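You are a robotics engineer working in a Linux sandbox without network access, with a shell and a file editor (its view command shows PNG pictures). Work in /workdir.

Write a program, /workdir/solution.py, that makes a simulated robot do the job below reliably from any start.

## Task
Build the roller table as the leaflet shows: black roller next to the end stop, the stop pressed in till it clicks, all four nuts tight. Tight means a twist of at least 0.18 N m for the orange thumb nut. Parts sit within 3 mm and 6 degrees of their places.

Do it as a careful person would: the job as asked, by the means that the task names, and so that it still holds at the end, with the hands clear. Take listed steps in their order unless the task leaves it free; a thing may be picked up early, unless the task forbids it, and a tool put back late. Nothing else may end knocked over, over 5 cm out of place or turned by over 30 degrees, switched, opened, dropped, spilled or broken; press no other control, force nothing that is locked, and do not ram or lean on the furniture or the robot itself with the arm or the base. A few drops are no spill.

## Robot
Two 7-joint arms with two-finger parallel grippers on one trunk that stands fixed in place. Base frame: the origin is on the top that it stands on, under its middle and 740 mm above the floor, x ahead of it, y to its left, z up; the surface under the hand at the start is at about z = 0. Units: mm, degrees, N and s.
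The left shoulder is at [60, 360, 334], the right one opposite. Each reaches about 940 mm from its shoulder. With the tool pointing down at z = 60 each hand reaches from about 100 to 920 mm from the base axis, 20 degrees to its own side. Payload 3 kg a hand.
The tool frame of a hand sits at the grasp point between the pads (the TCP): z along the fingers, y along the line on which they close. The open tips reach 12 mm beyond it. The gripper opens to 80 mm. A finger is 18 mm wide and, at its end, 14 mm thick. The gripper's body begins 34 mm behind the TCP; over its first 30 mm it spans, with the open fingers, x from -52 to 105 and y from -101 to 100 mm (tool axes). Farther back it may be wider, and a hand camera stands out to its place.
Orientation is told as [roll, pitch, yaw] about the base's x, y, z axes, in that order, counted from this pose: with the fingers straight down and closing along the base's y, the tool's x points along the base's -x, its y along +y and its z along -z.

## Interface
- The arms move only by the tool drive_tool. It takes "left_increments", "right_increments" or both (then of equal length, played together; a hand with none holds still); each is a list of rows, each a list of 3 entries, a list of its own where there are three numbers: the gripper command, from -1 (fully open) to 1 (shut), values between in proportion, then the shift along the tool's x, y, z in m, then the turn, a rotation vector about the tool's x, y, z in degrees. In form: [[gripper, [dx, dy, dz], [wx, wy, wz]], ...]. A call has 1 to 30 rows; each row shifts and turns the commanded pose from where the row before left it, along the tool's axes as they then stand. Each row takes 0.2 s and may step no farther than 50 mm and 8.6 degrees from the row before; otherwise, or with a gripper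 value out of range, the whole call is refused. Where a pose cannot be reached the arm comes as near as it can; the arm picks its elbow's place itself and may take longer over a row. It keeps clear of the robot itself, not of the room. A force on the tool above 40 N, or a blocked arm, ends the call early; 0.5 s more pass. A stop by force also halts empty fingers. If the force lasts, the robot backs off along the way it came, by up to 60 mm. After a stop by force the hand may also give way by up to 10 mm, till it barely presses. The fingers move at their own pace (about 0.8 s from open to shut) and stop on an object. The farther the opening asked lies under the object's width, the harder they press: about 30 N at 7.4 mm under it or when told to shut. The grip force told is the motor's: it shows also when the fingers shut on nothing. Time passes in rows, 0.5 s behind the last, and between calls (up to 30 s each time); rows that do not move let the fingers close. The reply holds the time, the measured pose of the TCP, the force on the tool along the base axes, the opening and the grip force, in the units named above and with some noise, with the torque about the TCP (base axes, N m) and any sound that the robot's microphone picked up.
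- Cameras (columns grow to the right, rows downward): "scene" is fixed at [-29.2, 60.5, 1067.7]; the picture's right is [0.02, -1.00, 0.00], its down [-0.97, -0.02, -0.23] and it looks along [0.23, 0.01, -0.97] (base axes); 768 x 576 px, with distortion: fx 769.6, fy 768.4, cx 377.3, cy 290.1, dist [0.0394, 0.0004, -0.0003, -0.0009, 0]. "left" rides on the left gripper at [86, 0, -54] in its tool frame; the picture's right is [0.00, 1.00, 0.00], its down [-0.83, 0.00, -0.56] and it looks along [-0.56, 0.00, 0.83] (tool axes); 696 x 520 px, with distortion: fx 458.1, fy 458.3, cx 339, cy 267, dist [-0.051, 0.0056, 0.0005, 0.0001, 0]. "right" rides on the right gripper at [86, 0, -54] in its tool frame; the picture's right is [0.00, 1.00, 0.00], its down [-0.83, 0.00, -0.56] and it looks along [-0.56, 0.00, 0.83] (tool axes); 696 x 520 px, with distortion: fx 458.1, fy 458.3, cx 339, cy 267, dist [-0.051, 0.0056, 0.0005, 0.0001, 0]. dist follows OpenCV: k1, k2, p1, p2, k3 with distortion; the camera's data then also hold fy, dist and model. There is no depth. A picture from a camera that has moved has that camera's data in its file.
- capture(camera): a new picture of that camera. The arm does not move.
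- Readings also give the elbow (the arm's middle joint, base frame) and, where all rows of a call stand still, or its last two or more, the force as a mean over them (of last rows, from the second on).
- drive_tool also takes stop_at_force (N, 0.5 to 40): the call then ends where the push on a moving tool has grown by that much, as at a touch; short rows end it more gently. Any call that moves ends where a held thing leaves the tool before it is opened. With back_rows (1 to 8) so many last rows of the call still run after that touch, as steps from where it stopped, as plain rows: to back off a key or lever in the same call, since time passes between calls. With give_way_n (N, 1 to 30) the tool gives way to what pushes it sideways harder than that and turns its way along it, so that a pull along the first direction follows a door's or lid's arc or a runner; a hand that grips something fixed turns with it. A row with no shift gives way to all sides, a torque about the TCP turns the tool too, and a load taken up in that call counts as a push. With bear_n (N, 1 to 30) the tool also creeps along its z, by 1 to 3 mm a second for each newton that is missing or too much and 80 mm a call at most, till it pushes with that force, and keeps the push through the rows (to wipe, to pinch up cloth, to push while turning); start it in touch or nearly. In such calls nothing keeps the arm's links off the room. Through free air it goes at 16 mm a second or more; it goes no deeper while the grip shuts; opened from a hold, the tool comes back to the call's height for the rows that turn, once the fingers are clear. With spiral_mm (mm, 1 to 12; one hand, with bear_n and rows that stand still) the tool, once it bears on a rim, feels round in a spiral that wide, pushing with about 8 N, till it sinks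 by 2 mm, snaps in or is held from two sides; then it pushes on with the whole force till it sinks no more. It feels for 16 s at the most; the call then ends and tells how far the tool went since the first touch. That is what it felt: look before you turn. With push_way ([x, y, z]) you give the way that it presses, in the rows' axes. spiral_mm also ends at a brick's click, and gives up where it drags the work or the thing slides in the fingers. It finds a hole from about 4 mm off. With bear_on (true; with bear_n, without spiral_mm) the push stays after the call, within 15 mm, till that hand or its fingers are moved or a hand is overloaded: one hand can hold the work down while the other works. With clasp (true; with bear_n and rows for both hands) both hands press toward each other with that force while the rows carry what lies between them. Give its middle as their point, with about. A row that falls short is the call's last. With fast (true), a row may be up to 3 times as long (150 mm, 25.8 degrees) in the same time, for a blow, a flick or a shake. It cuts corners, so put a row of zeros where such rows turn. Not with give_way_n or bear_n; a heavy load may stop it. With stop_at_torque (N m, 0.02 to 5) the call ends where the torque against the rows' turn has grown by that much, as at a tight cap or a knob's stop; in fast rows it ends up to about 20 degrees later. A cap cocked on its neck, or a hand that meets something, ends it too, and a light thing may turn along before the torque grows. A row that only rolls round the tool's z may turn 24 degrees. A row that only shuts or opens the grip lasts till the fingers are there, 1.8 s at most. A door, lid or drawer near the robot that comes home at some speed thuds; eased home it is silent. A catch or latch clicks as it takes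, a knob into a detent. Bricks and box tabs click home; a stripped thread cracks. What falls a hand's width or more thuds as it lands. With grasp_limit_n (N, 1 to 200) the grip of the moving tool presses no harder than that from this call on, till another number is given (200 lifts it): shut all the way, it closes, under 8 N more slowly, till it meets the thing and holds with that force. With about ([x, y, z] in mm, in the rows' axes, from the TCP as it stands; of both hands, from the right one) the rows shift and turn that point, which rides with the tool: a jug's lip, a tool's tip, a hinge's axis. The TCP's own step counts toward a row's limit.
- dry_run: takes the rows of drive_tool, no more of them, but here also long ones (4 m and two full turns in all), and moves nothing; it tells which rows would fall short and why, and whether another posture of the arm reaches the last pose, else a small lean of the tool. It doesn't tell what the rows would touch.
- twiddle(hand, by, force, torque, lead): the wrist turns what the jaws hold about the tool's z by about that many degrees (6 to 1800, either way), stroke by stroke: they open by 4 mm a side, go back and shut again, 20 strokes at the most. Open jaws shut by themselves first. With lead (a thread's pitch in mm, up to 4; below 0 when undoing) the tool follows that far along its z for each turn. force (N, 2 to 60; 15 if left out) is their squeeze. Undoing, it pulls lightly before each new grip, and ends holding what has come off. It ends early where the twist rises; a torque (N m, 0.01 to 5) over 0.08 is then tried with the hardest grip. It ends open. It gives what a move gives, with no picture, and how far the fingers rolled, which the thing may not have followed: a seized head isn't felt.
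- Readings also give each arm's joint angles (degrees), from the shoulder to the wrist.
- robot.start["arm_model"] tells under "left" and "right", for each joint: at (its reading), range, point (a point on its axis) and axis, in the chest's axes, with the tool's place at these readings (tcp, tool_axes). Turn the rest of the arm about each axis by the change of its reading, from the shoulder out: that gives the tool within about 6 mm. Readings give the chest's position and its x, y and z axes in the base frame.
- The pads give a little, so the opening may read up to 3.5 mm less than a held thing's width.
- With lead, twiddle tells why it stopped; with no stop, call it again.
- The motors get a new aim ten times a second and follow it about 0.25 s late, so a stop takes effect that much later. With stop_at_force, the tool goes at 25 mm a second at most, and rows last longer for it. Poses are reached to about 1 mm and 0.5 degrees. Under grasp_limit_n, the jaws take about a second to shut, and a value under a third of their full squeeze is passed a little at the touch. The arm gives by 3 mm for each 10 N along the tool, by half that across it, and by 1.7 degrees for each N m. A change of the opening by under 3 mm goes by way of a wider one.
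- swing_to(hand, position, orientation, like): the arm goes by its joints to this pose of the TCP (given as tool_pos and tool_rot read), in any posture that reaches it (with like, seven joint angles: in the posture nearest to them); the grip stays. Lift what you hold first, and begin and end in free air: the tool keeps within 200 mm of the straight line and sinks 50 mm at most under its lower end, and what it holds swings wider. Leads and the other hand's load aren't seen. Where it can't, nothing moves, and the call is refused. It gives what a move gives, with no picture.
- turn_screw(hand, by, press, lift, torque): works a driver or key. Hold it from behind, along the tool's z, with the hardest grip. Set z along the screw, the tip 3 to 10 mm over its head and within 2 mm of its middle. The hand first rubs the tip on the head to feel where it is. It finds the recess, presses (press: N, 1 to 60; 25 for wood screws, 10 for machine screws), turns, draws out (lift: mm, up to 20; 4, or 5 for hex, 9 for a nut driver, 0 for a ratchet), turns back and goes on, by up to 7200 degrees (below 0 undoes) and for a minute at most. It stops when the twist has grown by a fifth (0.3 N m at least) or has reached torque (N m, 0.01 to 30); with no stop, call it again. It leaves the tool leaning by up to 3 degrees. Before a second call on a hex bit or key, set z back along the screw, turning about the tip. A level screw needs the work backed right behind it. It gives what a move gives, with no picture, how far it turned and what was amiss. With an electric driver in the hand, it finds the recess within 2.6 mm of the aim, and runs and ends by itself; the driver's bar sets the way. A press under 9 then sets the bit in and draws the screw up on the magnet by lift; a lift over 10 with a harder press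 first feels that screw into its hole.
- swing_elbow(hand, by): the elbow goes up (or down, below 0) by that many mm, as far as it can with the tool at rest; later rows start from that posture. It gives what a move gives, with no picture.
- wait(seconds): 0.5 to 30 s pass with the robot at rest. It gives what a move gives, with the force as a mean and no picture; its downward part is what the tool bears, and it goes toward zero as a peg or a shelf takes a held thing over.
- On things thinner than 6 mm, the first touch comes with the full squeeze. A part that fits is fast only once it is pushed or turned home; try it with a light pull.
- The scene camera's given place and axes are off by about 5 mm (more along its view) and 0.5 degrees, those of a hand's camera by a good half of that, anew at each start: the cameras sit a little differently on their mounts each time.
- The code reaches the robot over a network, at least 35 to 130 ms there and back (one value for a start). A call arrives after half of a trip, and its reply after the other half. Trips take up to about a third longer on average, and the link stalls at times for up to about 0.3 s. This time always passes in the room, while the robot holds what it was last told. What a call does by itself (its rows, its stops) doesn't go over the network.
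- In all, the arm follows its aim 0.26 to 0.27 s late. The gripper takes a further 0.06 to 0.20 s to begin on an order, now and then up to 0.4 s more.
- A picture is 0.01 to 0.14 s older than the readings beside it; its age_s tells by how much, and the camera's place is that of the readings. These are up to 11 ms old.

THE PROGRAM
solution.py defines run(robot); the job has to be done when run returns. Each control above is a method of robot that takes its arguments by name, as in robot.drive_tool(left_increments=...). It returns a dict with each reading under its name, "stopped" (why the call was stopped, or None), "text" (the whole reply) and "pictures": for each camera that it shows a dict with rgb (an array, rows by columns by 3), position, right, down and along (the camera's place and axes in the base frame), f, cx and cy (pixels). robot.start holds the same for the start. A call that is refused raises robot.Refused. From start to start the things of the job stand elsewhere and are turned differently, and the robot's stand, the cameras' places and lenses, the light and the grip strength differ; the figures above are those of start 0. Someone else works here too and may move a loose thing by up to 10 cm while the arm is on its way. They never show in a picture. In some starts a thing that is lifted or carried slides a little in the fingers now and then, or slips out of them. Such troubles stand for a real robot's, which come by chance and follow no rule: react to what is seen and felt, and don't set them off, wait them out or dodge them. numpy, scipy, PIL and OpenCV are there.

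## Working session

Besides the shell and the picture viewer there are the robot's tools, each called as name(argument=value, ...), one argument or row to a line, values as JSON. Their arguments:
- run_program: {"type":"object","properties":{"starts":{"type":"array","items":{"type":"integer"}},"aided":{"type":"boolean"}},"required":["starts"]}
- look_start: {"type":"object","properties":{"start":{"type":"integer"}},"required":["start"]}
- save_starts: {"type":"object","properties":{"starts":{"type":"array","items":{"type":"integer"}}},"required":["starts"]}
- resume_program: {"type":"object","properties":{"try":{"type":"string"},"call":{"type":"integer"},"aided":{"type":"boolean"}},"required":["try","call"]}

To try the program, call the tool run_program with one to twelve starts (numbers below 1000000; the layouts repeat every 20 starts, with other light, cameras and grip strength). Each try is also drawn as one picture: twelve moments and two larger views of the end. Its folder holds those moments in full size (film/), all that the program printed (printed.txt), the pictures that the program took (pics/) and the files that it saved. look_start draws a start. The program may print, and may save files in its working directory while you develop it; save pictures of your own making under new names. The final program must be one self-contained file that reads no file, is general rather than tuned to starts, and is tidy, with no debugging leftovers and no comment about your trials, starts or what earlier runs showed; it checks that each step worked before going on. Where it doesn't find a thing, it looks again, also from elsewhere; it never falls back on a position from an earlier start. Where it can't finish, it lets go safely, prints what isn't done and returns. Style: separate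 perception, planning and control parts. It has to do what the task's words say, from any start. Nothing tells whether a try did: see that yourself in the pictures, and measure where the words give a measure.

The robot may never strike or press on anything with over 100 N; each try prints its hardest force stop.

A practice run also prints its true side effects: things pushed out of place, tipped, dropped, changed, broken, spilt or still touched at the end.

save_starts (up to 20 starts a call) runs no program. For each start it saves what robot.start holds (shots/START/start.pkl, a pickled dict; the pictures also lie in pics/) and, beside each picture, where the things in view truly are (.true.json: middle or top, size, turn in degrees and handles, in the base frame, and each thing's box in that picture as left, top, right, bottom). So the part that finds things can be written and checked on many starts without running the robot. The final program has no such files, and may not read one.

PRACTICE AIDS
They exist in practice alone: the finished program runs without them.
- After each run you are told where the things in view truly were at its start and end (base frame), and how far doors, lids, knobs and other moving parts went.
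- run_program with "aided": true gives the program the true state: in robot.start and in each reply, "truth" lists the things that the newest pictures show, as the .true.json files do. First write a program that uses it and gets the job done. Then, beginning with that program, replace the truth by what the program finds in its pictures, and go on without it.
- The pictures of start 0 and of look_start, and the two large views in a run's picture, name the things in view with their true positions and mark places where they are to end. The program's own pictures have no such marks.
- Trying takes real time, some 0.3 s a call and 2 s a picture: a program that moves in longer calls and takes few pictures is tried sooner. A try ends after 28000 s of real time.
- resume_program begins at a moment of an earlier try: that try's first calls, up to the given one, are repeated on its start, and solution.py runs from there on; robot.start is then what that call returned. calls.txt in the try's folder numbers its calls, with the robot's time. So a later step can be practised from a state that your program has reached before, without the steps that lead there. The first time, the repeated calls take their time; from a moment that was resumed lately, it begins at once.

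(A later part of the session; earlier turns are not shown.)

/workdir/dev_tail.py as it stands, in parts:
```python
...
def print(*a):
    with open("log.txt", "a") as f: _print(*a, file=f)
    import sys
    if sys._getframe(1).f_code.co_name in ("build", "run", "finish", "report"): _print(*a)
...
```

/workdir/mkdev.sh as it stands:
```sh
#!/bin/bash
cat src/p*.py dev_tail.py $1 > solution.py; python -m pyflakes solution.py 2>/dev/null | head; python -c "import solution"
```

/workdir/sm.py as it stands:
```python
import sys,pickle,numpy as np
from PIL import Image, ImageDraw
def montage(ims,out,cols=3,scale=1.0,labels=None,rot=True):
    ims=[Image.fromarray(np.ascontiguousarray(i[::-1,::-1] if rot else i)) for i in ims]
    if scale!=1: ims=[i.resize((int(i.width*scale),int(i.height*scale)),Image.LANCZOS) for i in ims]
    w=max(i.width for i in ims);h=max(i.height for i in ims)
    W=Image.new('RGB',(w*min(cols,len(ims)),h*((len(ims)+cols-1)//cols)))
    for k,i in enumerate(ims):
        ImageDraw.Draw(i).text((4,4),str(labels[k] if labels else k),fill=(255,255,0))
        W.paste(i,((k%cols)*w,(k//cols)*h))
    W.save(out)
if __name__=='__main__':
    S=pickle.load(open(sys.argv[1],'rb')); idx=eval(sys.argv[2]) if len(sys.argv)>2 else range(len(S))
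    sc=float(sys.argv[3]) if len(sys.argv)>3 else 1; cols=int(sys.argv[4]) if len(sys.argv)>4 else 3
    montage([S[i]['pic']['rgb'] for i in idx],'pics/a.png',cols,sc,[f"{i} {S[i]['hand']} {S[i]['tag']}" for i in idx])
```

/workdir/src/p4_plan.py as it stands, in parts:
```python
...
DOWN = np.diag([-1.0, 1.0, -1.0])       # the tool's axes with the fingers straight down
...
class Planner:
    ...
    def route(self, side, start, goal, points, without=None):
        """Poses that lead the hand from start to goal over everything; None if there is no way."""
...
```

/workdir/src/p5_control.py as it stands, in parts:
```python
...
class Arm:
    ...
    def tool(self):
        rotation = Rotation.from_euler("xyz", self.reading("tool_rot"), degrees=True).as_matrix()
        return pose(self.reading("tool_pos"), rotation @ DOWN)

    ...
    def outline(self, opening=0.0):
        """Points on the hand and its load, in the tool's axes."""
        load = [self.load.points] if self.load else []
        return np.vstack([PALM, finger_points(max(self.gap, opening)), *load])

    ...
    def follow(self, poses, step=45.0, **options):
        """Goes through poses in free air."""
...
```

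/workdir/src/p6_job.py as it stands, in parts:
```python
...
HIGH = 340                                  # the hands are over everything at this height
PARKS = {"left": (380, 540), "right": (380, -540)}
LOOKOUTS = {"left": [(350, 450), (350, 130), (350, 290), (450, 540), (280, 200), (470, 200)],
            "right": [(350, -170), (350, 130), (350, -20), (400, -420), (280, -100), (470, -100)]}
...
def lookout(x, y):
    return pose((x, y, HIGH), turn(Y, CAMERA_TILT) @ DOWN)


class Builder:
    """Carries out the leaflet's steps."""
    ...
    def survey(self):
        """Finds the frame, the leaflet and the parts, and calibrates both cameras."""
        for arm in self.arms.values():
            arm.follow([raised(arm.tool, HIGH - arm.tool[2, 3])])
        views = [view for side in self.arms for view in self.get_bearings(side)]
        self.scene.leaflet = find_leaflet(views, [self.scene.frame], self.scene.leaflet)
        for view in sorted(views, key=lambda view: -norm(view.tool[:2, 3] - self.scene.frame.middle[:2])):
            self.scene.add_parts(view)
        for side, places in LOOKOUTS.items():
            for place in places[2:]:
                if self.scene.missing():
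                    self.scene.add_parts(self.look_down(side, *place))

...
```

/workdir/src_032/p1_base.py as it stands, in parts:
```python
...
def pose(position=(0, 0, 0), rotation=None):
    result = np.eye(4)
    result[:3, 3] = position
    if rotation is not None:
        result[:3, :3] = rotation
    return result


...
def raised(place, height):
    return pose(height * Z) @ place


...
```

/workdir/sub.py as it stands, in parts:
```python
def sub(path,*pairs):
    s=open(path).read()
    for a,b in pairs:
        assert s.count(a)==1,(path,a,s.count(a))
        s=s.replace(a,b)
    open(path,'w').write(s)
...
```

```bash
cd /workdir; cat > v.py <<'E'
from sub import sub
sub('src/p6_job.py',
("""            arm.follow([raised(arm.tool, HIGH - arm.tool[2, 3])])
""","""            above = raised(arm.tool, HIGH - arm.tool[2, 3])
            arm.follow([above, pose(min(0, INSIDE - above[0, 3]) * X) @ above])
"""),
("""PARKS = {""","""INSIDE = 500                                # nearer than this they can swing about within the workplace's bounds
PARKS = {"""))
E
python v.py; ./mkdev.sh; cat tall.py | head -40; cat dv.py | head -60
```

```text
"""offline: plan the whole job on the true layouts"""
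from tstray import *
for s in map(int,sys.argv[1:]):
    b=scene_for(s); sc,pl=b.scene,b.planner; out=[]; t0=time.time()
    for S in sc.seats:
        parts=sorted(sc.parts(S.shape),key=lambda p:norm(p.middle-(sc.frame.place@S.place)[:3,3]))
        tr=next(filter(None,(workable(b,pl.to_seat(p,S.place),sc.frame.place) for p in parts)),None); n=0
        for p in parts if not tr else ():
            o,tr=solve(b,p,S); n=len(o)-1
            if tr: break
        out.append(S.shape.name[:3]+'~'*n+(f"{tr.side[0].upper()}{tr.cost:.1f}" if tr else 'FAIL'))
        sc.loose.remove(tr.part if tr else parts[0]); S.part=Thing(S.shape,sc.frame.place@S.place)
    print(s,round(time.time()-t0),' '.join(out),flush=True)
"""dev helpers: load the parts as one module, and make views from saved shots"""
import glob,pickle,sys
import numpy as np
np.set_printoptions(precision=2,suppress=True,linewidth=200)
src=''.join(open(f).read() for f in sorted(glob.glob('/workdir/src/p*.py')))
open('/tmp/sol_dev.py','w').write(src); sys.path.insert(0,'/tmp')
from sol_dev import *
from sm import montage
def views(path,cams=None):
    S=pickle.load(open(path,'rb')); cams=cams or {'left':Camera(),'right':Camera()}; V=[]
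    for s in S:
        v=View(s['pic'],cams[s['hand']],pose(*s['pose']),s['gap']); v.rgb=s['pic']['rgb']; v.tag=s['tag']; v.hand=s['hand']; v.truth=s.get('truth'); V.append(v)
    return V,cams
def draw(v,things,others=(),scale=1.5,crop=False):
    im=cv2.resize(np.clip(v.image,0,255).astype(np.uint8),None,fx=scale,fy=scale,interpolation=cv2.INTER_CUBIC); A=[]
    for t in things:
        P,_=t.shape.outline(apply(inv(t.place),v.place[:3,3])); P=apply(t.place,P); P=P[v.shows(P,[o for o in others if o is not t])]
        for p in (v.project(P)+0.5)*scale-0.5:
            x,y=np.round(p).astype(int); im[y:y+1+(scale<3),x:x+1+(scale<3)]=(0,255,255); A.append((x,y))
    if crop and A:
        a=np.maximum(np.min(A,0)-25,0);b=np.max(A,0)+25; im=im[a[1]:b[1],a[0]:b[0]]
    return im
import json,os
from PIL import Image
SH={s.name:s for s in (FRAME,STOP,RAIL,NUT,BLACK,SILVER,LEAFLET)}; SH['post']=FOOT
def metas(run):
    M=pickle.load(open(f'/workdir/runs/{run}/meta.pkl','rb')); F=sorted((f for f in glob.glob(f'/workdir/runs/{run}/pics/*.png') if '/000_' not in f),key=lambda f:int(os.path.basename(f).split('_')[0]))
    for m,f in zip(M,F): m['file']=f[:-4]
    return M
def rview(run,m):
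    if isinstance(m,int): m=[x for x in metas(run) if x['n']>=m][0]
    f=m['file']
    pic=json.load(open(f+'.json')); pic['rgb']=np.array(Image.open(f+'.png').convert('RGB'))
    c=Camera(); c.mount=m['mount']; c.grey=m['grey']; v=View(pic,c,m['tool'],m['gap']); v.m=m; v.rgb=pic['rgb']
    v.things=[Thing(SH[n],p) for n,p in m['things'] if n!='post']; v.frame=next((t for t in v.things if t.shape is FRAME),None)
    v.load=m['load'] and Thing(SH[m['load'][0]],m['load'][1]); v.carried=v.load and Thing(v.load.shape,v.tool@v.load.place)
    return v
def save(ims,path,cols=2):
    h=max(i.shape[0] for i in ims); w=max(i.shape[1] for i in ims); rows=-(-len(ims)//cols); o=np.zeros((rows*h,cols*w,3),np.uint8)
    for k,i in enumerate(ims): o[k//cols*h:k//cols*h+i.shape[0],k%cols*w:k%cols*w+i.shape[1]]=i
    Image.fromarray(o).save(path)
def builder(run,n):
    """a Builder with the scene as it was at a look"""
    v=rview(run,n); s=int(run.split('start')[1])%20
    class R: start=pickle.load(open(f'/workdir/shots/{s}/start.pkl','rb'))
    b=Builder(R); sc=b.scene; T=v.things; sc.frame=T[0]; sc.leaflet=T[1]; k=v.m['built']
    for seat,t in zip(sc.seats,T[2:2+k]): seat.part=t; seat.fast=True
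    sc.loose=T[2+k:]; return b,v
```

```bash
cd /workdir; cat > v.py <<'E'
from dv import *
for s in (0,5,13):
    class R: start=pickle.load(open(f'/workdir/shots/{s}/start.pkl','rb'))
    b=Builder(R); bad=0;n=0
    for side,sg in (('left',1),('right',-1)):
        a=b.arms[side]
        for x in (430,470,500):
            for y in (130,170,250,320,360):
                for goal in (PARKS[side],LOOKOUTS[side][0]):
                    r=b.planner.route(side,pose((x,sg*y,HIGH),DOWN),lookout(*goal),a.outline(80)); n+=1
                    if r is None: bad+=1; print(s,side,x,y,goal)
    print(s,n,bad,[a.linkage.shoulder for a in b.arms.values()])
E
python v.py
```

```text
0 60 0 [array([ 59.9, 359.9, 334.2]), array([  59.9, -360.1,  334.2])]
5 60 0 [array([ 60.2, 360. , 333.9]), array([  60.2, -360. ,  333.9])]
13 60 0 [array([ 59.9, 360. , 334. ]), array([  59.9, -360. ,  334. ])]
```

run_program(
  starts=[33,39,40,41,44,45,46,47,48,49,50,51],
)

```text
start 33: the program ran to its end; ended at 1002 s after 480 calls; force stops 0; side effects: none; picture: runs/033_start33/film.png
truly, at the start (base frame, mm): roller table frame middle [296.0, 140.0, 36.0], turned -87.0 degrees; silver roller middle [263.0, 540.0, 21.0], turned -90.0 degrees; silver roller middle [263.0, 476.0, 21.0], turned -90.0 degrees; silver roller middle [263.0, 412.0, 21.0], turned -90.0 degrees; silver roller middle [263.0, 348.0, 21.0], turned -90.0 degrees; silver roller middle [230.0, -76.0, 21.0], turned -90.0 degrees; black brake roller middle [230.0, -136.0, 21.0], turned -90.0 degrees; purple guide rail middle [329.0, 444.0, 14.0], turned -90.0 degrees; purple guide rail middle [329.0, -176.0, 14.0], turned -90.0 degrees; orange thumb nut middle [205.0, -231.0, 16.0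], turned -90.0 degrees; orange thumb nut middle [205.0, -286.0, 16.0], turned -90.0 degrees; orange thumb nut middle [261.0, -231.0, 16.0], turned -90.0 degrees; orange thumb nut middle [261.0, -286.0, 16.0], turned -90.0 degrees; pink end stop middle [233.0, -182.0, 33.0], turned -90.0 degrees; leaflet middle [541.0, 139.0, 133.0], turned -91.0 degrees; left parts board of the roller table middle [263.0, 444.0, 8.0], turned -90.0 degrees
truly, at the end (base frame, mm): roller table frame middle [296.0, 137.0, 36.0], turned -87.0 degrees; silver roller middle [292.0, 251.0, 41.0], turned -87.0 degrees; silver roller middle [293.0, 211.0, 41.0], turned 93.0 degrees; silver roller middle [296.0, 171.0, 41.0], turned -87.0 degrees; silver roller middle [297.0, 132.0, 41.0], turned -88.0 degrees; silver roller middle [298.0, 92.0, 41.0], turned -87.0 degrees; black brake roller middle [300.0, 52.0, 41.0], turned -87.0 degrees; purple guide rail middle [340.0, 154.0, 56.0], turned -87.0 degrees; purple guide rail middle [252.0, 150.0, 56.0], turned -87.0 degrees; orange thumb nut middle [336.0, 233.0, 69.0], turned -117.0 degrees; orange thumb nut middle [248.0, 229.0, 69.0], turned -122.0 degrees; orange thumb nut middle [343.0, 73.0, 69.0], turned -122.0 degrees; orange thumb nut middle [255.0, 70.0, 69.0], turned -114.0 degrees; pink end stop middle [302.0, 10.0, 55.0], turned -88.0 degrees; left parts board of the roller table middle [263.0, 443.0, 8.0], turned -90.0 degrees; green cloth middle [458.0, -706.0, 15.0]
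The roller table is built.

start 39: the program ran to its end; ended at 1075 s after 526 calls; force stops 0; side effects: none; picture: runs/033_start39/film.png
truly, at the start (base frame, mm): roller table frame middle [291.0, 139.0, 36.0], turned -81.0 degrees; silver roller middle [282.0, 549.0, 21.0], turned -91.0 degrees; silver roller middle [281.0, 485.0, 21.0], turned -91.0 degrees; silver roller middle [280.0, 421.0, 21.0], turned -91.0 degrees; silver roller middle [278.0, 357.0, 21.0], turned -91.0 degrees; silver roller middle [230.0, -76.0, 21.0], turned -90.0 degrees; black brake roller middle [230.0, -136.0, 21.0], turned -90.0 degrees; purple guide rail middle [346.0, 451.0, 14.0], turned -91.0 degrees; purple guide rail middle [329.0, -176.0, 14.0], turned -90.0 degrees; orange thumb nut middle [205.0, -231.0, 16.0], turned -90.0 degrees; orange thumb nut middle [205.0, -286.0, 16.0], turned -90.0 degrees; orange thumb nut middle [261.0, -231.0, 16.0], turned -90.0 degrees; orange thumb nut middle [261.0, -286.0, 16.0], turned -90.0 degrees; pink end stop middle [233.0, -182.0, 33.0], turned -90.0 degrees; leaflet middle [515.0, 36.0, 133.0], turned -85.0 degrees; left parts board of the roller table middle [280.0, 453.0, 8.0], turned -91.0 degrees
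truly, at the end (base frame, mm): roller table frame middle [291.0, 134.0, 36.0], turned -81.0 degrees; silver roller middle [273.0, 246.0, 41.0], turned -80.0 degrees; silver roller middle [280.0, 207.0, 41.0], turned -81.0 degrees; silver roller middle [286.0, 167.0, 41.0], turned -81.0 degrees; silver roller middle [292.0, 128.0, 41.0], turned -81.0 degrees; silver roller middle [299.0, 89.0, 41.0], turned -81.0 degrees; black brake roller middle [305.0, 49.0, 41.0], turned -81.0 degrees; purple guide rail middle [333.0, 154.0, 56.0], turned -81.0 degrees; purple guide rail middle [246.0, 140.0, 56.0], turned -81.0 degrees; orange thumb nut middle [320.0, 233.0, 69.0], turned -131.0 degrees; orange thumb nut middle [233.0, 220.0, 69.0], turned -126.0 degrees; orange thumb nut middle [345.0, 75.0, 69.0], turned -127.0 degrees; orange thumb nut middle [258.0, 62.0, 69.0], turned -124.0 degrees; pink end stop middle [311.0, 7.0, 55.0], turned -81.0 degrees; left parts board of the roller table middle [280.0, 457.0, 8.0], turned -91.0 degrees; green cloth middle [458.0, -706.0, 15.0]
rail: the rail is no longer where it was
The roller table is built.

start 40: the program ran to its end; ended at 1111 s after 523 calls; force stops 0; side effects: none; picture: runs/033_start40/film.png
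truly, at the start (base frame, mm): roller table frame middle [297.0, 126.0, 36.0], turned -90.0 degrees; silver roller middle [271.0, 537.0, 21.0], turned -90.0 degrees; silver roller middle [270.0, 473.0, 21.0], turned -90.0 degrees; silver roller middle [270.0, 409.0, 21.0], turned -90.0 degrees; silver roller middle [270.0, 345.0, 21.0], turned -90.0 degrees; silver roller middle [232.0, -79.0, 21.0], turned -90.0 degrees; black brake roller middle [232.0, -139.0, 21.0], turned -90.0 degrees; purple guide rail middle [336.0, 441.0, 14.0], turned -90.0 degrees; purple guide rail middle [330.0, -180.0, 14.0], turned -90.0 degrees; orange thumb nut middle [206.0, -234.0, 16.0], turned -90.0 degrees; orange thumb nut middle [206.0, -289.0, 16.0], turned -90.0 degrees; orange thumb nut middle [262.0, -234.0, 16.0], turned -90.0 degrees; orange thumb nut middle [262.0, -289.0, 16.0], turned -90.0 degrees; pink end stop middle [234.0, -185.0, 33.0], turned -90.0 degrees; leaflet middle [513.0, 252.0, 133.0], turned -93.0 degrees; second window handle middle [779.0, -394.0, 607.0], turned to 0.0 degrees (shut 0.0, open 90.0)
truly, at the end (base frame, mm): roller table frame middle [296.0, 123.0, 36.0], turned -91.0 degrees; silver roller middle [297.0, 237.0, 41.0], turned -91.0 degrees; silver roller middle [297.0, 197.0, 41.0], turned -91.0 degrees; silver roller middle [297.0, 157.0, 41.0], turned -91.0 degrees; silver roller middle [297.0, 117.0, 41.0], turned -91.0 degrees; silver roller middle [295.0, 77.0, 41.0], turned -91.0 degrees; black brake roller middle [295.0, 37.0, 41.0], turned -91.0 degrees; purple guide rail middle [340.0, 137.0, 56.0], turned -90.0 degrees; purple guide rail middle [253.0, 138.0, 56.0], turned -91.0 degrees; orange thumb nut middle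 [341.0, 217.0, 69.0], turned -120.0 degrees; orange thumb nut middle [253.0, 217.0, 69.0], turned -115.0 degrees; orange thumb nut middle [339.0, 57.0, 69.0], turned -132.0 degrees; orange thumb nut middle [251.0, 57.0, 69.0], turned -125.0 degrees; pink end stop middle [295.0, -5.0, 55.0], turned -91.0 degrees; left parts board of the roller table middle [270.0, 439.0, 8.0], turned -90.0 degrees; green cloth middle [458.0, -706.0, 15.0]
truly, parts that move: second window handle turns from 0 (shut) to 90 (open) degrees: 0 at the start, 0 to 0 on the way, 0 at the end
nut: the frame is no longer where it was
The roller table is built.

start 41: the program ran to its end; ended at 1174 s after 558 calls; force stops 0; side effects: none; picture: runs/033_start41/film.png
truly, at the start (base frame, mm): roller table frame middle [283.0, 136.0, 36.0], turned -91.0 degrees; silver roller middle [289.0, 537.0, 21.0], turned -89.0 degrees; silver roller middle [290.0, 473.0, 21.0], turned -89.0 degrees; silver roller middle [292.0, 409.0, 21.0], turned -89.0 degrees; silver roller middle [293.0, 345.0, 21.0], turned -89.0 degrees; silver roller middle [230.0, -76.0, 21.0], turned -90.0 degrees; black brake roller middle [230.0, -136.0, 21.0], turned -90.0 degrees; purple guide rail middle [357.0, 442.0, 14.0], turned -89.0 degrees; purple guide rail middle [329.0, -176.0, 14.0], turned -90.0 degrees; orange thumb nut middle [205.0, -231.0, 16.0], turned -90.0 degrees; orange thumb nut middle [205.0, -286.0, 16.0], turned -90.0 degrees; orange thumb nut middle [261.0, -231.0, 16.0], turned -90.0 degrees; orange thumb nut middle [261.0, -286.0, 16.0], turned -90.0 degrees; pink end stop middle [233.0, -182.0, 33.0], turned -90.0 degrees; leaflet middle [544.0, 137.0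, 133.0], turned -90.0 degrees; second window handle middle [779.0, -394.0, 607.0], turned to 0.0 degrees (shut 0.0, open 90.0)
truly, at the end (base frame, mm): roller table frame middle [283.0, 130.0, 36.0], turned -92.0 degrees; silver roller middle [285.0, 244.0, 41.0], turned -92.0 degrees; silver roller middle [285.0, 204.0, 41.0], turned -92.0 degrees; silver roller middle [284.0, 164.0, 41.0], turned -92.0 degrees; silver roller middle [283.0, 124.0, 41.0], turned -92.0 degrees; silver roller middle [281.0, 84.0, 41.0], turned -92.0 degrees; black brake roller middle [280.0, 44.0, 41.0], turned -92.0 degrees; purple guide rail middle [326.0, 142.0, 56.0], turned -92.0 degrees; purple guide rail middle [239.0, 144.0, 56.0], turned -92.0 degrees; orange thumb nut middle [329.0, 223.0, 69.0], turned -146.0 degrees; orange thumb nut middle [242.0, 225.0, 69.0], turned -122.0 degrees; orange thumb nut middle [325.0, 63.0, 69.0], turned -133.0 degrees; orange thumb nut middle [237.0, 65.0, 69.0], turned -144.0 degrees; pink end stop middle [279.0, 2.0, 55.0], turned -92.0 degrees; left parts board of the roller table middle [291.0, 438.0, 8.0], turned -89.0 degrees; green cloth middle [458.0, -706.0, 15.0]
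truly, parts that move: second window handle turns from 0 (shut) to 90 (open) degrees: 0 at the start, 0 to 0 on the way, 0 at the end
silver roller: the silver roller slipped out of the fingers
silver roller: the silver roller slipped out of the fingers
nut: the nut slipped out of the fingers
The roller table is built.

start 44: the program ran to its end; ended at 1386 s after 602 calls; force stops 0; side effects: none; picture: runs/033_start44/film.png
truly, at the start (base frame, mm): roller table frame middle [265.0, 123.0, 36.0], turned -93.0 degrees; silver roller middle [288.0, 544.0, 21.0], turned -100.0 degrees; silver roller middle [278.0, 481.0, 21.0], turned -100.0 degrees; silver roller middle [267.0, 418.0, 21.0], turned -100.0 degrees; silver roller middle [256.0, 355.0, 21.0], turned -100.0 degrees; silver roller middle [246.0, -76.0, 21.0], turned -92.0 degrees; black brake roller middle [244.0, -136.0, 21.0], turned -92.0 degrees; purple guide rail middle [337.0, 438.0, 14.0], turned -100.0 degrees; purple guide rail middle [341.0, -180.0, 14.0], turned -92.0 degrees; orange thumb nut middle [216.0, -230.0, 16.0], turned -92.0 degrees; orange thumb nut middle [214.0, -285.0, 16.0], turned -92.0 degrees; orange thumb nut middle [272.0, -232.0, 16.0], turned -92.0 degrees; orange thumb nut middle [270.0, -287.0, 16.0], turned -92.0 degrees; pink end stop middle [245.0, -182.0, 33.0], turned -92.0 degrees; leaflet middle [505.0, 78.0, 133.0], turned -92.0 degrees; second window handle middle [779.0, -394.0, 607.0], turned to 0.0 degrees (shut 0.0, open 90.0)
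truly, at the end (base frame, mm): roller table frame middle [264.0, 118.0, 36.0], turned -93.0 degrees; silver roller middle [269.0, 231.0, 41.0], turned -93.0 degrees; silver roller middle [267.0, 191.0, 41.0], turned -93.0 degrees; silver roller middle [266.0, 152.0, 41.0], turned -93.0 degrees; silver roller middle [264.0, 112.0, 41.0], turned 87.0 degrees; silver roller middle [261.0, 72.0, 41.0], turned -93.0 degrees; black brake roller middle [260.0, 32.0, 41.0], turned -93.0 degrees; purple guide rail middle [220.0, 133.0, 56.0], turned -93.0 degrees; purple guide rail middle [308.0, 130.0, 56.0], turned -93.0 degrees; orange thumb nut middle [313.0, 209.0, 69.0], turned -132.0 degrees; orange thumb nut middle [216.0, 54.0, 69.0], turned -39.0 degrees; orange thumb nut middle [304.0, 49.0, 69.0], turned -135.0 degrees; orange thumb nut middle [-25.0, 191.0, 10.0], turned -105.0 degrees; pink end stop middle [257.0, -10.0, 55.0], turned -93.0 degrees; left parts board of the roller table middle [272.0, 450.0, 8.0], turned -100.0 degrees; green cloth middle [458.0, -706.0, 15.0]
truly, parts that move: second window handle turns from 0 (shut) to 90 (open) degrees: 0 at the start, 0 to 0 on the way, 0 at the end
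silver roller: the silver roller slipped out of the fingers
silver roller: the silver roller slipped out of the fingers
silver roller: the silver roller is no longer where it was
nut: the nut does not show in its place
nut: no nut can be reached
nut: no nut can be reached
nut: no nut can be reached
nut: no nut can be reached
nut: no nut can be reached
nut: no nut can be reached
nut: no nut can be reached
Giving up: no nut can be reached
Not done: nut

start 45: the program ran to its end; ended at 1855 s after 768 calls; force stops 0; side effects: outfeed roller4 on the floor; picture: runs/033_start45/film.png
truly, at the start (base frame, mm): roller table frame middle [265.0, 136.0, 36.0], turned -86.0 degrees; silver roller middle [289.0, 538.0, 21.0], turned -93.0 degrees; silver roller middle [285.0, 474.0, 21.0], turned -93.0 degrees; silver roller middle [282.0, 410.0, 21.0], turned -93.0 degrees; silver roller middle [279.0, 346.0, 21.0], turned -93.0 degrees; silver roller middle [238.0, -76.0, 21.0], turned -88.0 degrees; black brake roller middle [240.0, -136.0, 21.0], turned -88.0 degrees; purple guide rail middle [350.0, 439.0, 14.0], turned -93.0 degrees; purple guide rail middle [341.0, -172.0, 14.0], turned -88.0 degrees; orange thumb nut middle [219.0, -232.0, 16.0], turned -88.0 degrees; orange thumb nut middle [222.0, -287.0, 16.0], turned -88.0 degrees; orange thumb nut middle [275.0, -229.0, 16.0], turned -88.0 degrees; orange thumb nut middle [277.0, -284.0, 16.0], turned -88.0 degrees; pink end stop middle [245.0, -182.0, 33.0], turned -88.0 degrees; leaflet middle [522.0, 118.0, 133.0], turned -94.0 degrees; second window handle middle [779.0, -394.0, 607.0], turned to 0.0 degrees (shut 0.0, open 90.0)
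truly, at the end (base frame, mm): roller table frame middle [264.0, 133.0, 36.0], turned -86.0 degrees; silver roller middle [257.0, 247.0, 41.0], turned -86.0 degrees; silver roller middle [262.0, 167.0, 41.0], turned -86.0 degrees; silver roller middle [265.0, 127.0, 41.0], turned -86.0 degrees; silver roller middle [267.0, 87.0, 41.0], turned -86.0 degrees; silver roller middle [-115.0, -452.0, -727.0], turned 160.0 degrees; black brake roller middle [270.0, 47.0, 41.0], turned -86.0 degrees; purple guide rail middle [307.0, 150.0, 56.0], turned -86.0 degrees; purple guide rail middle [220.0, 144.0, 56.0], turned -87.0 degrees; orange thumb nut middle [302.0, 229.0, 69.0], turned -120.0 degrees; orange thumb nut middle [225.0, 64.0, 69.0], turned -123.0 degrees; orange thumb nut middle [312.0, 70.0, 69.0], turned -105.0 degrees; orange thumb nut middle [214.0, 224.0, 75.0], turned 174.0 degrees; pink end stop middle [272.0, 5.0, 55.0], turned -86.0 degrees; left parts board of the roller table middle [284.0, 441.0, 8.0], turned -93.0 degrees; green cloth middle [458.0, -706.0, 15.0]
truly, parts that move: second window handle turns from 0 (shut) to 90 (open) degrees: 0 at the start, 0 to 0 on the way, 0 at the end
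silver roller: the silver roller slipped out of the fingers
silver roller: no silver roller can be reached
silver roller: no silver roller can be reached
silver roller: no silver roller can be reached
rail: the rail slipped out of the fingers
nut: the nut is no longer on its stud
nut: the nut is no longer on its stud
nut: the nut is no longer on its stud
nut: the nut is no longer on its stud
nut: the nut is no longer on its stud
nut: the nut is no longer on its stud
nut: the nut is no longer on its stud
nut: the nut is no longer on its stud
Giving up: the nut is no longer on its stud
Not done: nut

start 46: the program ran to its end; ended at 1083 s after 554 calls; force stops 0; side effects: none; picture: runs/033_start46/film.png
truly, at the start (base frame, mm): roller table frame middle [310.0, 143.0, 36.0], turned -94.0 degrees; silver roller middle [283.0, 543.0, 21.0], turned -87.0 degrees; silver roller middle [286.0, 479.0, 21.0], turned -87.0 degrees; silver roller middle [289.0, 416.0, 21.0], turned -87.0 degrees; silver roller middle [292.0, 352.0, 21.0], turned -87.0 degrees; silver roller middle [230.0, -76.0, 21.0], turned -90.0 degrees; black brake roller middle [230.0, -136.0, 21.0], turned -90.0 degrees; purple guide rail middle [353.0, 450.0, 14.0], turned -87.0 degrees; purple guide rail middle [329.0, -176.0, 14.0], turned -90.0 degrees; orange thumb nut middle [205.0, -231.0, 16.0], turned -90.0 degrees; orange thumb nut middle [205.0, -286.0, 16.0], turned -90.0 degrees; orange thumb nut middle [261.0, -231.0, 16.0], turned -90.0 degrees; orange thumb nut middle [261.0, -286.0, 16.0], turned -90.0 degrees; pink end stop middle [233.0, -182.0, 33.0], turned -90.0 degrees; leaflet middle [502.0, 85.0, 133.0], turned -89.0 degrees; right parts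 board of the roller table middle [263.0, -176.0, 8.0], turned -90.0 degrees
truly, at the end (base frame, mm): roller table frame middle [309.0, 139.0, 36.0], turned -94.0 degrees; silver roller middle [318.0, 252.0, 41.0], turned -95.0 degrees; silver roller middle [315.0, 212.0, 41.0], turned -94.0 degrees; silver roller middle [311.0, 173.0, 41.0], turned -94.0 degrees; silver roller middle [309.0, 133.0, 41.0], turned -94.0 degrees; silver roller middle [306.0, 93.0, 41.0], turned -94.0 degrees; black brake roller middle [302.0, 53.0, 41.0], turned -94.0 degrees; purple guide rail middle [353.0, 150.0, 56.0], turned -94.0 degrees; purple guide rail middle [266.0, 155.0, 56.0], turned -95.0 degrees; orange thumb nut middle [360.0, 229.0, 69.0], turned -153.0 degrees; orange thumb nut middle [272.0, 236.0, 69.0], turned -106.0 degrees; orange thumb nut middle [347.0, 69.0, 69.0], turned -122.0 degrees; orange thumb nut middle [260.0, 76.0, 69.0], turned -130.0 degrees; pink end stop middle [299.0, 11.0, 55.0], turned -94.0 degrees; left parts board of the roller table middle [287.0, 447.0, 8.0], turned -87.0 degrees; green cloth middle [458.0, -706.0, 15.0]
The roller table is built.

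start 47: the program ran to its end; ended at 1072 s after 508 calls; force stops 0; side effects: none; picture: runs/033_start47/film.png
truly, at the start (base frame, mm): roller table frame middle [265.0, 136.0, 36.0], turned -98.0 degrees; silver roller middle [247.0, 477.0, 21.0], turned -89.0 degrees; silver roller middle [248.0, 413.0, 21.0], turned -89.0 degrees; silver roller middle [249.0, 349.0, 21.0], turned -89.0 degrees; silver roller middle [230.0, -76.0, 21.0], turned -90.0 degrees; black brake roller middle [230.0, -136.0, 21.0], turned -90.0 degrees; purple guide rail middle [314.0, 446.0, 14.0], turned -89.0 degrees; purple guide rail middle [329.0, -176.0, 14.0], turned -90.0 degrees; orange thumb nut middle [205.0, -231.0, 16.0], turned -90.0 degrees; orange thumb nut middle [205.0, -286.0, 16.0], turned -90.0 degrees; orange thumb nut middle [261.0, -231.0, 16.0], turned -90.0 degrees; orange thumb nut middle [261.0, -286.0, 16.0], turned -90.0 degrees; pink end stop middle [233.0, -182.0, 33.0], turned -90.0 degrees; leaflet middle [533.0, 97.0, 133.0], turned -93.0 degrees
truly, at the end (base frame, mm): roller table frame middle [263.0, 131.0, 36.0], turned -98.0 degrees; silver roller middle [279.0, 244.0, 41.0], turned -98.0 degrees; silver roller middle [274.0, 204.0, 41.0], turned -98.0 degrees; silver roller middle [268.0, 164.0, 41.0], turned -98.0 degrees; silver roller middle [262.0, 125.0, 41.0], turned -98.0 degrees; silver roller middle [256.0, 86.0, 41.0], turned -98.0 degrees; black brake roller middle [252.0, 46.0, 41.0], turned -98.0 degrees; purple guide rail middle [308.0, 140.0, 56.0], turned -98.0 degrees; purple guide rail middle [221.0, 150.0, 56.0], turned -98.0 degrees; orange thumb nut middle [319.0, 218.0, 69.0],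 turned -121.0 degrees; orange thumb nut middle [210.0, 71.0, 69.0], turned -112.0 degrees; orange thumb nut middle [298.0, 60.0, 69.0], turned -114.0 degrees; orange thumb nut middle [232.0, 230.0, 69.0], turned -131.0 degrees; pink end stop middle [246.0, 4.0, 55.0], turned -98.0 degrees; left parts board of the roller table middle [248.0, 446.0, 8.0], turned -89.0 degrees; green cloth middle [458.0, -706.0, 15.0]
silver roller: the silver roller slipped out of the fingers
The roller table is built.

start 48: the program ran to its end; ended at 1230 s after 559 calls; force stops 0; side effects: none; picture: runs/033_start48/film.png
truly, at the start (base frame, mm): roller table frame middle [296.0, 133.0, 36.0], turned -104.0 degrees; silver roller middle [252.0, 547.0, 21.0], turned -86.0 degrees; silver roller middle [256.0, 484.0, 21.0], turned -86.0 degrees; silver roller middle [260.0, 420.0, 21.0], turned -86.0 degrees; silver roller middle [264.0, 356.0, 21.0], turned -86.0 degrees; silver roller middle [230.0, -76.0, 21.0], turned -90.0 degrees; black brake roller middle [230.0, -136.0, 21.0], turned -90.0 degrees; purple guide rail middle [324.0, 456.0, 14.0], turned -86.0 degrees; purple guide rail middle [329.0, -176.0, 14.0], turned -90.0 degrees; orange thumb nut middle [205.0, -231.0, 16.0], turned -90.0 degrees; orange thumb nut middle [205.0, -286.0, 16.0], turned -90.0 degrees; orange thumb nut middle [261.0, -231.0, 16.0], turned -90.0 degrees; orange thumb nut middle [261.0, -286.0, 16.0], turned -90.0 degrees; pink end stop middle [233.0, -182.0, 33.0], turned -90.0 degrees; leaflet middle [517.0, 216.0, 133.0], turned -88.0 degrees; right parts board of the roller table middle [263.0, -176.0, 8.0], turned -90.0 degrees
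truly, at the end (base frame, mm): roller table frame middle [295.0, 131.0, 36.0], turned -104.0 degrees; silver roller middle [324.0, 242.0, 41.0], turned -104.0 degrees; silver roller middle [314.0, 203.0, 41.0], turned -104.0 degrees; silver roller middle [305.0, 164.0, 41.0], turned -104.0 degrees; silver roller middle [294.0, 126.0, 41.0], turned -104.0 degrees; silver roller middle [284.0, 87.0, 41.0], turned -104.0 degrees; black brake roller middle [275.0, 48.0, 41.0], turned -104.0 degrees; purple guide rail middle [257.0, 155.0, 56.0], turned 76.0 degrees; purple guide rail middle [342.0, 135.0, 56.0], turned -104.0 degrees; orange thumb nut middle [361.0, 212.0, 69.0], turned -166.0 degrees; orange thumb nut middle [276.0, 233.0, 69.0], turned -115.0 degrees; orange thumb nut middle [322.0, 57.0, 69.0], turned -122.0 degrees; orange thumb nut middle [237.0, 78.0, 69.0], turned -127.0 degrees; pink end stop middle [264.0, 7.0, 55.0], turned -104.0 degrees; left parts board of the roller table middle [258.0, 450.0, 8.0], turned -87.0 degrees; green cloth middle [458.0, -706.0, 15.0]
rail: the rail is no longer where it was
nut: the nut slipped out of the fingers
nut: the nut is no longer where it was
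The roller table is built.

start 49: the program ran to its end; ended at 1159 s after 584 calls; force stops 0; side effects: none; picture: runs/033_start49/film.png
truly, at the start (base frame, mm): roller table frame middle [272.0, 133.0, 36.0], turned -79.0 degrees; silver roller middle [300.0, 553.0, 21.0], turned -93.0 degrees; silver roller middle [297.0, 489.0, 21.0], turned -93.0 degrees; silver roller middle [294.0, 425.0, 21.0], turned -93.0 degrees; silver roller middle [291.0, 361.0, 21.0], turned -93.0 degrees; silver roller middle [230.0, -76.0, 21.0], turned -90.0 degrees; black brake roller middle [230.0, -136.0, 21.0], turned -90.0 degrees; purple guide rail middle [361.0, 454.0, 14.0], turned -93.0 degrees; purple guide rail middle [329.0, -176.0, 14.0], turned -90.0 degrees; orange thumb nut middle [205.0, -231.0, 16.0], turned -90.0 degrees; orange thumb nut middle [205.0, -286.0, 16.0], turned -90.0 degrees; orange thumb nut middle [261.0, -231.0, 16.0], turned -90.0 degrees; orange thumb nut middle [261.0, -286.0, 16.0], turned -90.0 degrees; pink end stop middle [233.0, -182.0, 33.0], turned -90.0 degrees; leaflet middle [508.0, 17.0, 133.0], turned -98.0 degrees; left parts board of the roller table middle [295.0, 457.0, 8.0], turned -93.0 degrees
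truly, at the end (base frame, mm): roller table frame middle [271.0, 129.0, 36.0], turned -79.0 degrees; silver roller middle [250.0, 241.0, 41.0], turned -79.0 degrees; silver roller middle [258.0, 201.0, 41.0], turned -79.0 degrees; silver roller middle [266.0, 162.0, 41.0], turned -79.0 degrees; silver roller middle [272.0, 123.0, 41.0], turned -79.0 degrees; silver roller middle [279.0, 84.0, 41.0], turned -79.0 degrees; black brake roller middle [287.0, 44.0, 41.0], turned -79.0 degrees; purple guide rail middle [313.0, 150.0, 56.0], turned -79.0 degrees; purple guide rail middle [225.0, 135.0, 56.0], turned -79.0 degrees; orange thumb nut middle [297.0, 229.0, 69.0], turned -46.0 degrees; orange thumb nut middle [210.0, 213.0, 69.0], turned -13.0 degrees; orange thumb nut middle [327.0, 72.0, 69.0], turned -131.0 degrees; orange thumb nut middle [240.0, 56.0, 69.0], turned -2.0 degrees; pink end stop middle [295.0, 3.0, 55.0], turned -79.0 degrees; left parts board of the roller table middle [295.0, 460.0, 8.0], turned -93.0 degrees; green cloth middle [458.0, -706.0, 15.0]
rail: the rail is no longer where it was
The roller table is built.

start 50: the program ran to its end; ended at 1117 s after 552 calls; force stops 0; side effects: none; picture: runs/033_start50/film.png
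truly, at the start (base frame, mm): roller table frame middle [258.0, 140.0, 36.0], turned -93.0 degrees; silver roller middle [273.0, 545.0, 21.0], turned -96.0 degrees; silver roller middle [266.0, 482.0, 21.0], turned -96.0 degrees; silver roller middle [259.0, 418.0, 21.0], turned -96.0 degrees; silver roller middle [252.0, 355.0, 21.0], turned -96.0 degrees; silver roller middle [230.0, -76.0, 21.0], turned -90.0 degrees; black brake roller middle [230.0, -136.0, 21.0], turned -90.0 degrees; purple guide rail middle [328.0, 443.0, 14.0], turned -96.0 degrees; purple guide rail middle [329.0, -176.0, 14.0], turned -90.0 degrees; orange thumb nut middle [205.0, -231.0, 16.0], turned -90.0 degrees; orange thumb nut middle [205.0, -286.0, 16.0], turned -90.0 degrees; orange thumb nut middle [261.0, -231.0, 16.0], turned -90.0 degrees; orange thumb nut middle [261.0, -286.0, 16.0], turned -90.0 degrees; pink end stop middle [233.0, -182.0, 33.0], turned -90.0 degrees; leaflet middle [514.0, 212.0, 133.0], turned -86.0 degrees; second window handle middle [779.0, -394.0, 607.0], turned to 0.0 degrees (shut 0.0, open 90.0)
truly, at the end (base frame, mm): roller table frame middle [260.0, 135.0, 36.0], turned -93.0 degrees; silver roller middle [268.0, 249.0, 41.0], turned -93.0 degrees; silver roller middle [265.0, 209.0, 41.0], turned -93.0 degrees; silver roller middle [262.0, 169.0, 41.0], turned -93.0 degrees; silver roller middle [259.0, 130.0, 41.0], turned -93.0 degrees; silver roller middle [257.0, 90.0, 41.0], turned -93.0 degrees; black brake roller middle [255.0, 50.0, 41.0], turned -93.0 degrees; purple guide rail middle [304.0, 147.0, 56.0], turned -93.0 degrees; purple guide rail middle [216.0, 152.0, 56.0], turned -93.0 degrees; orange thumb nut middle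 [309.0, 227.0, 69.0], turned -150.0 degrees; orange thumb nut middle [212.0, 72.0, 69.0], turned -138.0 degrees; orange thumb nut middle [300.0, 67.0, 69.0], turned -148.0 degrees; orange thumb nut middle [221.0, 232.0, 69.0], turned -136.0 degrees; pink end stop middle [252.0, 8.0, 55.0], turned -94.0 degrees; left parts board of the roller table middle [263.0, 450.0, 8.0], turned -96.0 degrees; green cloth middle [458.0, -706.0, 15.0]
truly, parts that move: second window handle turns from 0 (shut) to 90 (open) degrees: 0 at the start, 0 to 0 on the way, 0 at the end
nut: the nut is no longer where it was
The roller table is built.

start 51: the program ran to its end; ended at 1035 s after 502 calls; force stops 0; side effects: none; picture: runs/033_start51/film.png
truly, at the start (base frame, mm): roller table frame middle [302.0, 131.0, 36.0], turned -98.0 degrees; silver roller middle [261.0, 555.0, 21.0], turned -85.0 degrees; silver roller middle [267.0, 491.0, 21.0], turned -85.0 degrees; silver roller middle [273.0, 428.0, 21.0], turned -85.0 degrees; silver roller middle [279.0, 364.0, 21.0], turned -85.0 degrees; silver roller middle [230.0, -76.0, 21.0], turned -90.0 degrees; black brake roller middle [230.0, -136.0, 21.0], turned -90.0 degrees; purple guide rail middle [336.0, 465.0, 14.0], turned -85.0 degrees; purple guide rail middle [329.0, -176.0, 14.0], turned -90.0 degrees; orange thumb nut middle [205.0, -231.0, 16.0], turned -90.0 degrees; orange thumb nut middle [205.0, -286.0, 16.0], turned -90.0 degrees; orange thumb nut middle [261.0, -231.0, 16.0], turned -90.0 degrees; orange thumb nut middle [261.0, -286.0, 16.0], turned -90.0 degrees; pink end stop middle [233.0, -182.0, 33.0], turned -90.0 degrees; leaflet middle [543.0, 141.0, 133.0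], turned -93.0 degrees; right parts board of the roller table middle [263.0, -176.0, 8.0], turned -90.0 degrees
truly, at the end (base frame, mm): roller table frame middle [302.0, 127.0, 36.0], turned -98.0 degrees; silver roller middle [319.0, 240.0, 41.0], turned -98.0 degrees; silver roller middle [314.0, 200.0, 41.0], turned -98.0 degrees; silver roller middle [308.0, 160.0, 41.0], turned -98.0 degrees; silver roller middle [302.0, 121.0, 41.0], turned -98.0 degrees; silver roller middle [297.0, 82.0, 41.0], turned -98.0 degrees; black brake roller middle [289.0, 42.0, 41.0], turned -98.0 degrees; purple guide rail middle [260.0, 147.0, 56.0], turned -98.0 degrees; purple guide rail middle [348.0, 136.0, 56.0], turned -98.0 degrees; orange thumb nut middle [359.0, 214.0, 69.0], turned -119.0 degrees; orange thumb nut middle [272.0, 226.0, 69.0], turned -117.0 degrees; orange thumb nut middle [337.0, 56.0, 69.0], turned -125.0 degrees; orange thumb nut middle [250.0, 68.0, 69.0], turned -114.0 degrees; pink end stop middle [284.0, 0.0, 55.0], turned -98.0 degrees; left parts board of the roller table middle [270.0, 459.0, 8.0], turned -85.0 degrees; green cloth middle [458.0, -706.0, 15.0]
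The roller table is built.
```

```bash
cd /workdir; python sm2.py 033_start44 033_start45 | cut -c1-200
```

```text
##### 033_start44

29 end stop R t25 x1 l0 hand(0.6,-0.0,-3.8,1|0.76) h7.5 h-3.8
46 black R t-10 x9 l16 hand(0.4,-0.3,-0.1,-0|0.54) h6.5 h-0.3
61 silver L t30 x19 l8 hand(-0.1,0.1,0.1,-0|0.8) h0.1 fr(1.0,-0.3,0.0|0.94,304)
79 silver L t25 x19 l0 !88 silver roller slipped out of fingers
88 recover
101 silver L t10 x23 l0 hand(-0.5,-0.1,1.0,1|0.77) h0.3
115 silver L t25 x19 l0 !122 silver roller slipped out of fingers
122 recover
131 silver L t20 x2 l0 hand(-0.2,-0.1,0.3,1|0.84) fr(1.2,-0.4,0.0|0.84,202) h1.2 fr(1.4,-0.4,0.0|0.87,259)
145 silver L t20 x2 l16 hand(0.1,-0.1,-0.8,1|0.82) h12.6 h-0.3
160 silver L t25 x2 l16 !163 silver roller is no longer where it was
163 recover
173 silver L t25 x2 l16 hand(-0.5,-0.1,-0.1,0|0.73) fr(0.7,-1.2,-0.1|0.92,155) h9.7 h-0.0
188 rail R t10 x-3 l0 hand(0.4,-0.4,0.4,-0|0.6) h4.0
205 rail L t20 x-2 l0 hand(-0.5,-0.1,-1.7,-1|0.64) h3.0 fr(0.1,-0.1,0.1|0.88,17)
221 nut R t20 x1 l0 R t0 x0 l0 hand(0.7,-0.2,-0.4,1|0.59) h5.6
250 tighten  fr(-0.1,-0.2,0.1|0.9,58) straddle right 306.0
326 nut R t35 x2 l0 R t0 x0 l0 hand(2.5,-0.3,-1.0,-2|0.59) fr(0.3,0.5,-0.1|0.84,37) h7.2 h4.0 fr(1.1,0.6,0.8|0.63,46)
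355 tighten  straddle right 306.0
403 nut R t40 x2 l0 R t0 x0 l0 hand(-0.3,-0.5,0.8,2|0.55) h9.0 h6.2
432 tighten  straddle right 300.0
482 nut R t30 x2 l0 R t0 x0 l0 hand(2.3,-0.3,-2.0,-2|0.6) fr(0.7,-0.1,0.0|0.93,14) h7.2 !509 nut does not show in its place
509 recover
542 nut !542 no nut can be reached
542 recover
571 nut !571 no nut can be reached
571 recover
585 nut !585 no nut can be reached
585 recover
589 nut !589 no nut can be reached
589 recover
592 nut !592 no nut can be reached
592 recover
597 nut !599 no nut can be reached
599 recover
601 nut !601 no nut can be reached !601 no nut can be reached !602 nut
##### 033_start45

31 end stop R t25 x1 l0 hand(0.1,0.1,0.1,-0|0.9) h0.2
46 black R t-10 x9 l16 hand(0.1,0.1,-0.0,-0|0.66) h7.0 h-0.2
63 silver L t0 x17 l12 !73 silver roller slipped out of fingers
73 recover
169 silver L t25 x19 l8 hand(-0.3,0.1,1.2,1|0.8) fr(-0.1,1.1,-0.1|0.92,174) h-0.5
185 silver L t20 x2 l0 hand(-0.1,-0.1,0.1,1|0.8) h0.8
199 silver L t20 x2 l0 hand(-0.4,-0.2,-0.0,1|0.81) h12.4 h-0.2 fr(1.3,-0.4,0.0|0.83,234)
216 silver L t20 x2 l16 hand(0.3,-0.2,-0.6,0|0.78) h6.0
230 silver !230 no silver roller can be reached
230 recover
280 silver !280 no silver roller can be reached
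280 recover
350 silver !350 no silver roller can be reached
350 recover
352 silver L t24 x0 l0 R t15 x11 l16 hand(-0.5,0.2,0.4,1|0.8) h19.0 h-0.5
400 rail L t15 x-3 l0 !410 rail slipped out of fingers
410 recover
420 rail L t15 x-3 l0 hand(0.3,-0.2,0.5,-0|0.68) h3.5
434 rail R t10 x-3 l0 hand(-0.0,0.2,0.4,-0|0.75) h0.3 fr(0.0,0.1,-0.0|1.0,5) fr(0.0,0.1,-0.0|1.0,5)
449 nut R t20 x1 l0 R t0 x0 l0 hand(0.1,0.1,0.0,0|0.63) h5.9
476 tighten  fr(0.1,0.3,0.0|0.96,55) straddle right 306.0
521 nut R t35 x2 l0 R t0 x0 l0 hand(1.1,0.2,-0.5,1|0.6) fr(0.2,0.1,-0.0|0.94,18) h8.4 h5.1 fr(0.1,0.2,0.0|0.82,56)
550 tighten  straddle right 300.0
605 nut R t40 x2 l0 R t0 x0 l0 hand(-0.5,0.1,-3.2,2|0.66) fr(-0.4,-0.3,0.1|0.96,51) h7.0
635 tighten  straddle right 300.0
681 nut R t25 x2 l0 R t0 x0 l0 hand(-0.2,0.1,0.0,2|0.67) fr(1.3,0.0,-0.6|0.8,46) h8.5 h6.0 fr(-0.8,0.3,0.6|0.97,32)
711 tighten  fr(0.7,-0.7,-0.8|0.95,37) !714 nut is no longer on its stud
714 recover
718 tighten  fr(1.0,-0.2,-0.6|0.92,40) !722 nut is no longer on its stud
722 recover
725 tighten  fr(0.8,-0.9,-0.6|0.91,32) !729 nut is no longer on its stud
729 recover
732 tighten  fr(1.1,-0.8,-0.6|0.94,32) !736 nut is no longer on its stud
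736 recover
739 tighten  fr(0.6,-0.6,-0.5|0.94,32) !743 nut is no longer on its stud
743 recover
746 tighten  fr(0.6,0.2,-0.5|0.91,45) !750 nut is no longer on its stud
750 recover
753 tighten  fr(0.6,0.0,-0.5|0.9,41) !757 nut is no longer on its stud
757 recover
760 tighten  fr(0.6,0.3,-0.4|0.93,45) !764 nut is no longer on its stud !764 nut is no longer on its stud !768 nut
```

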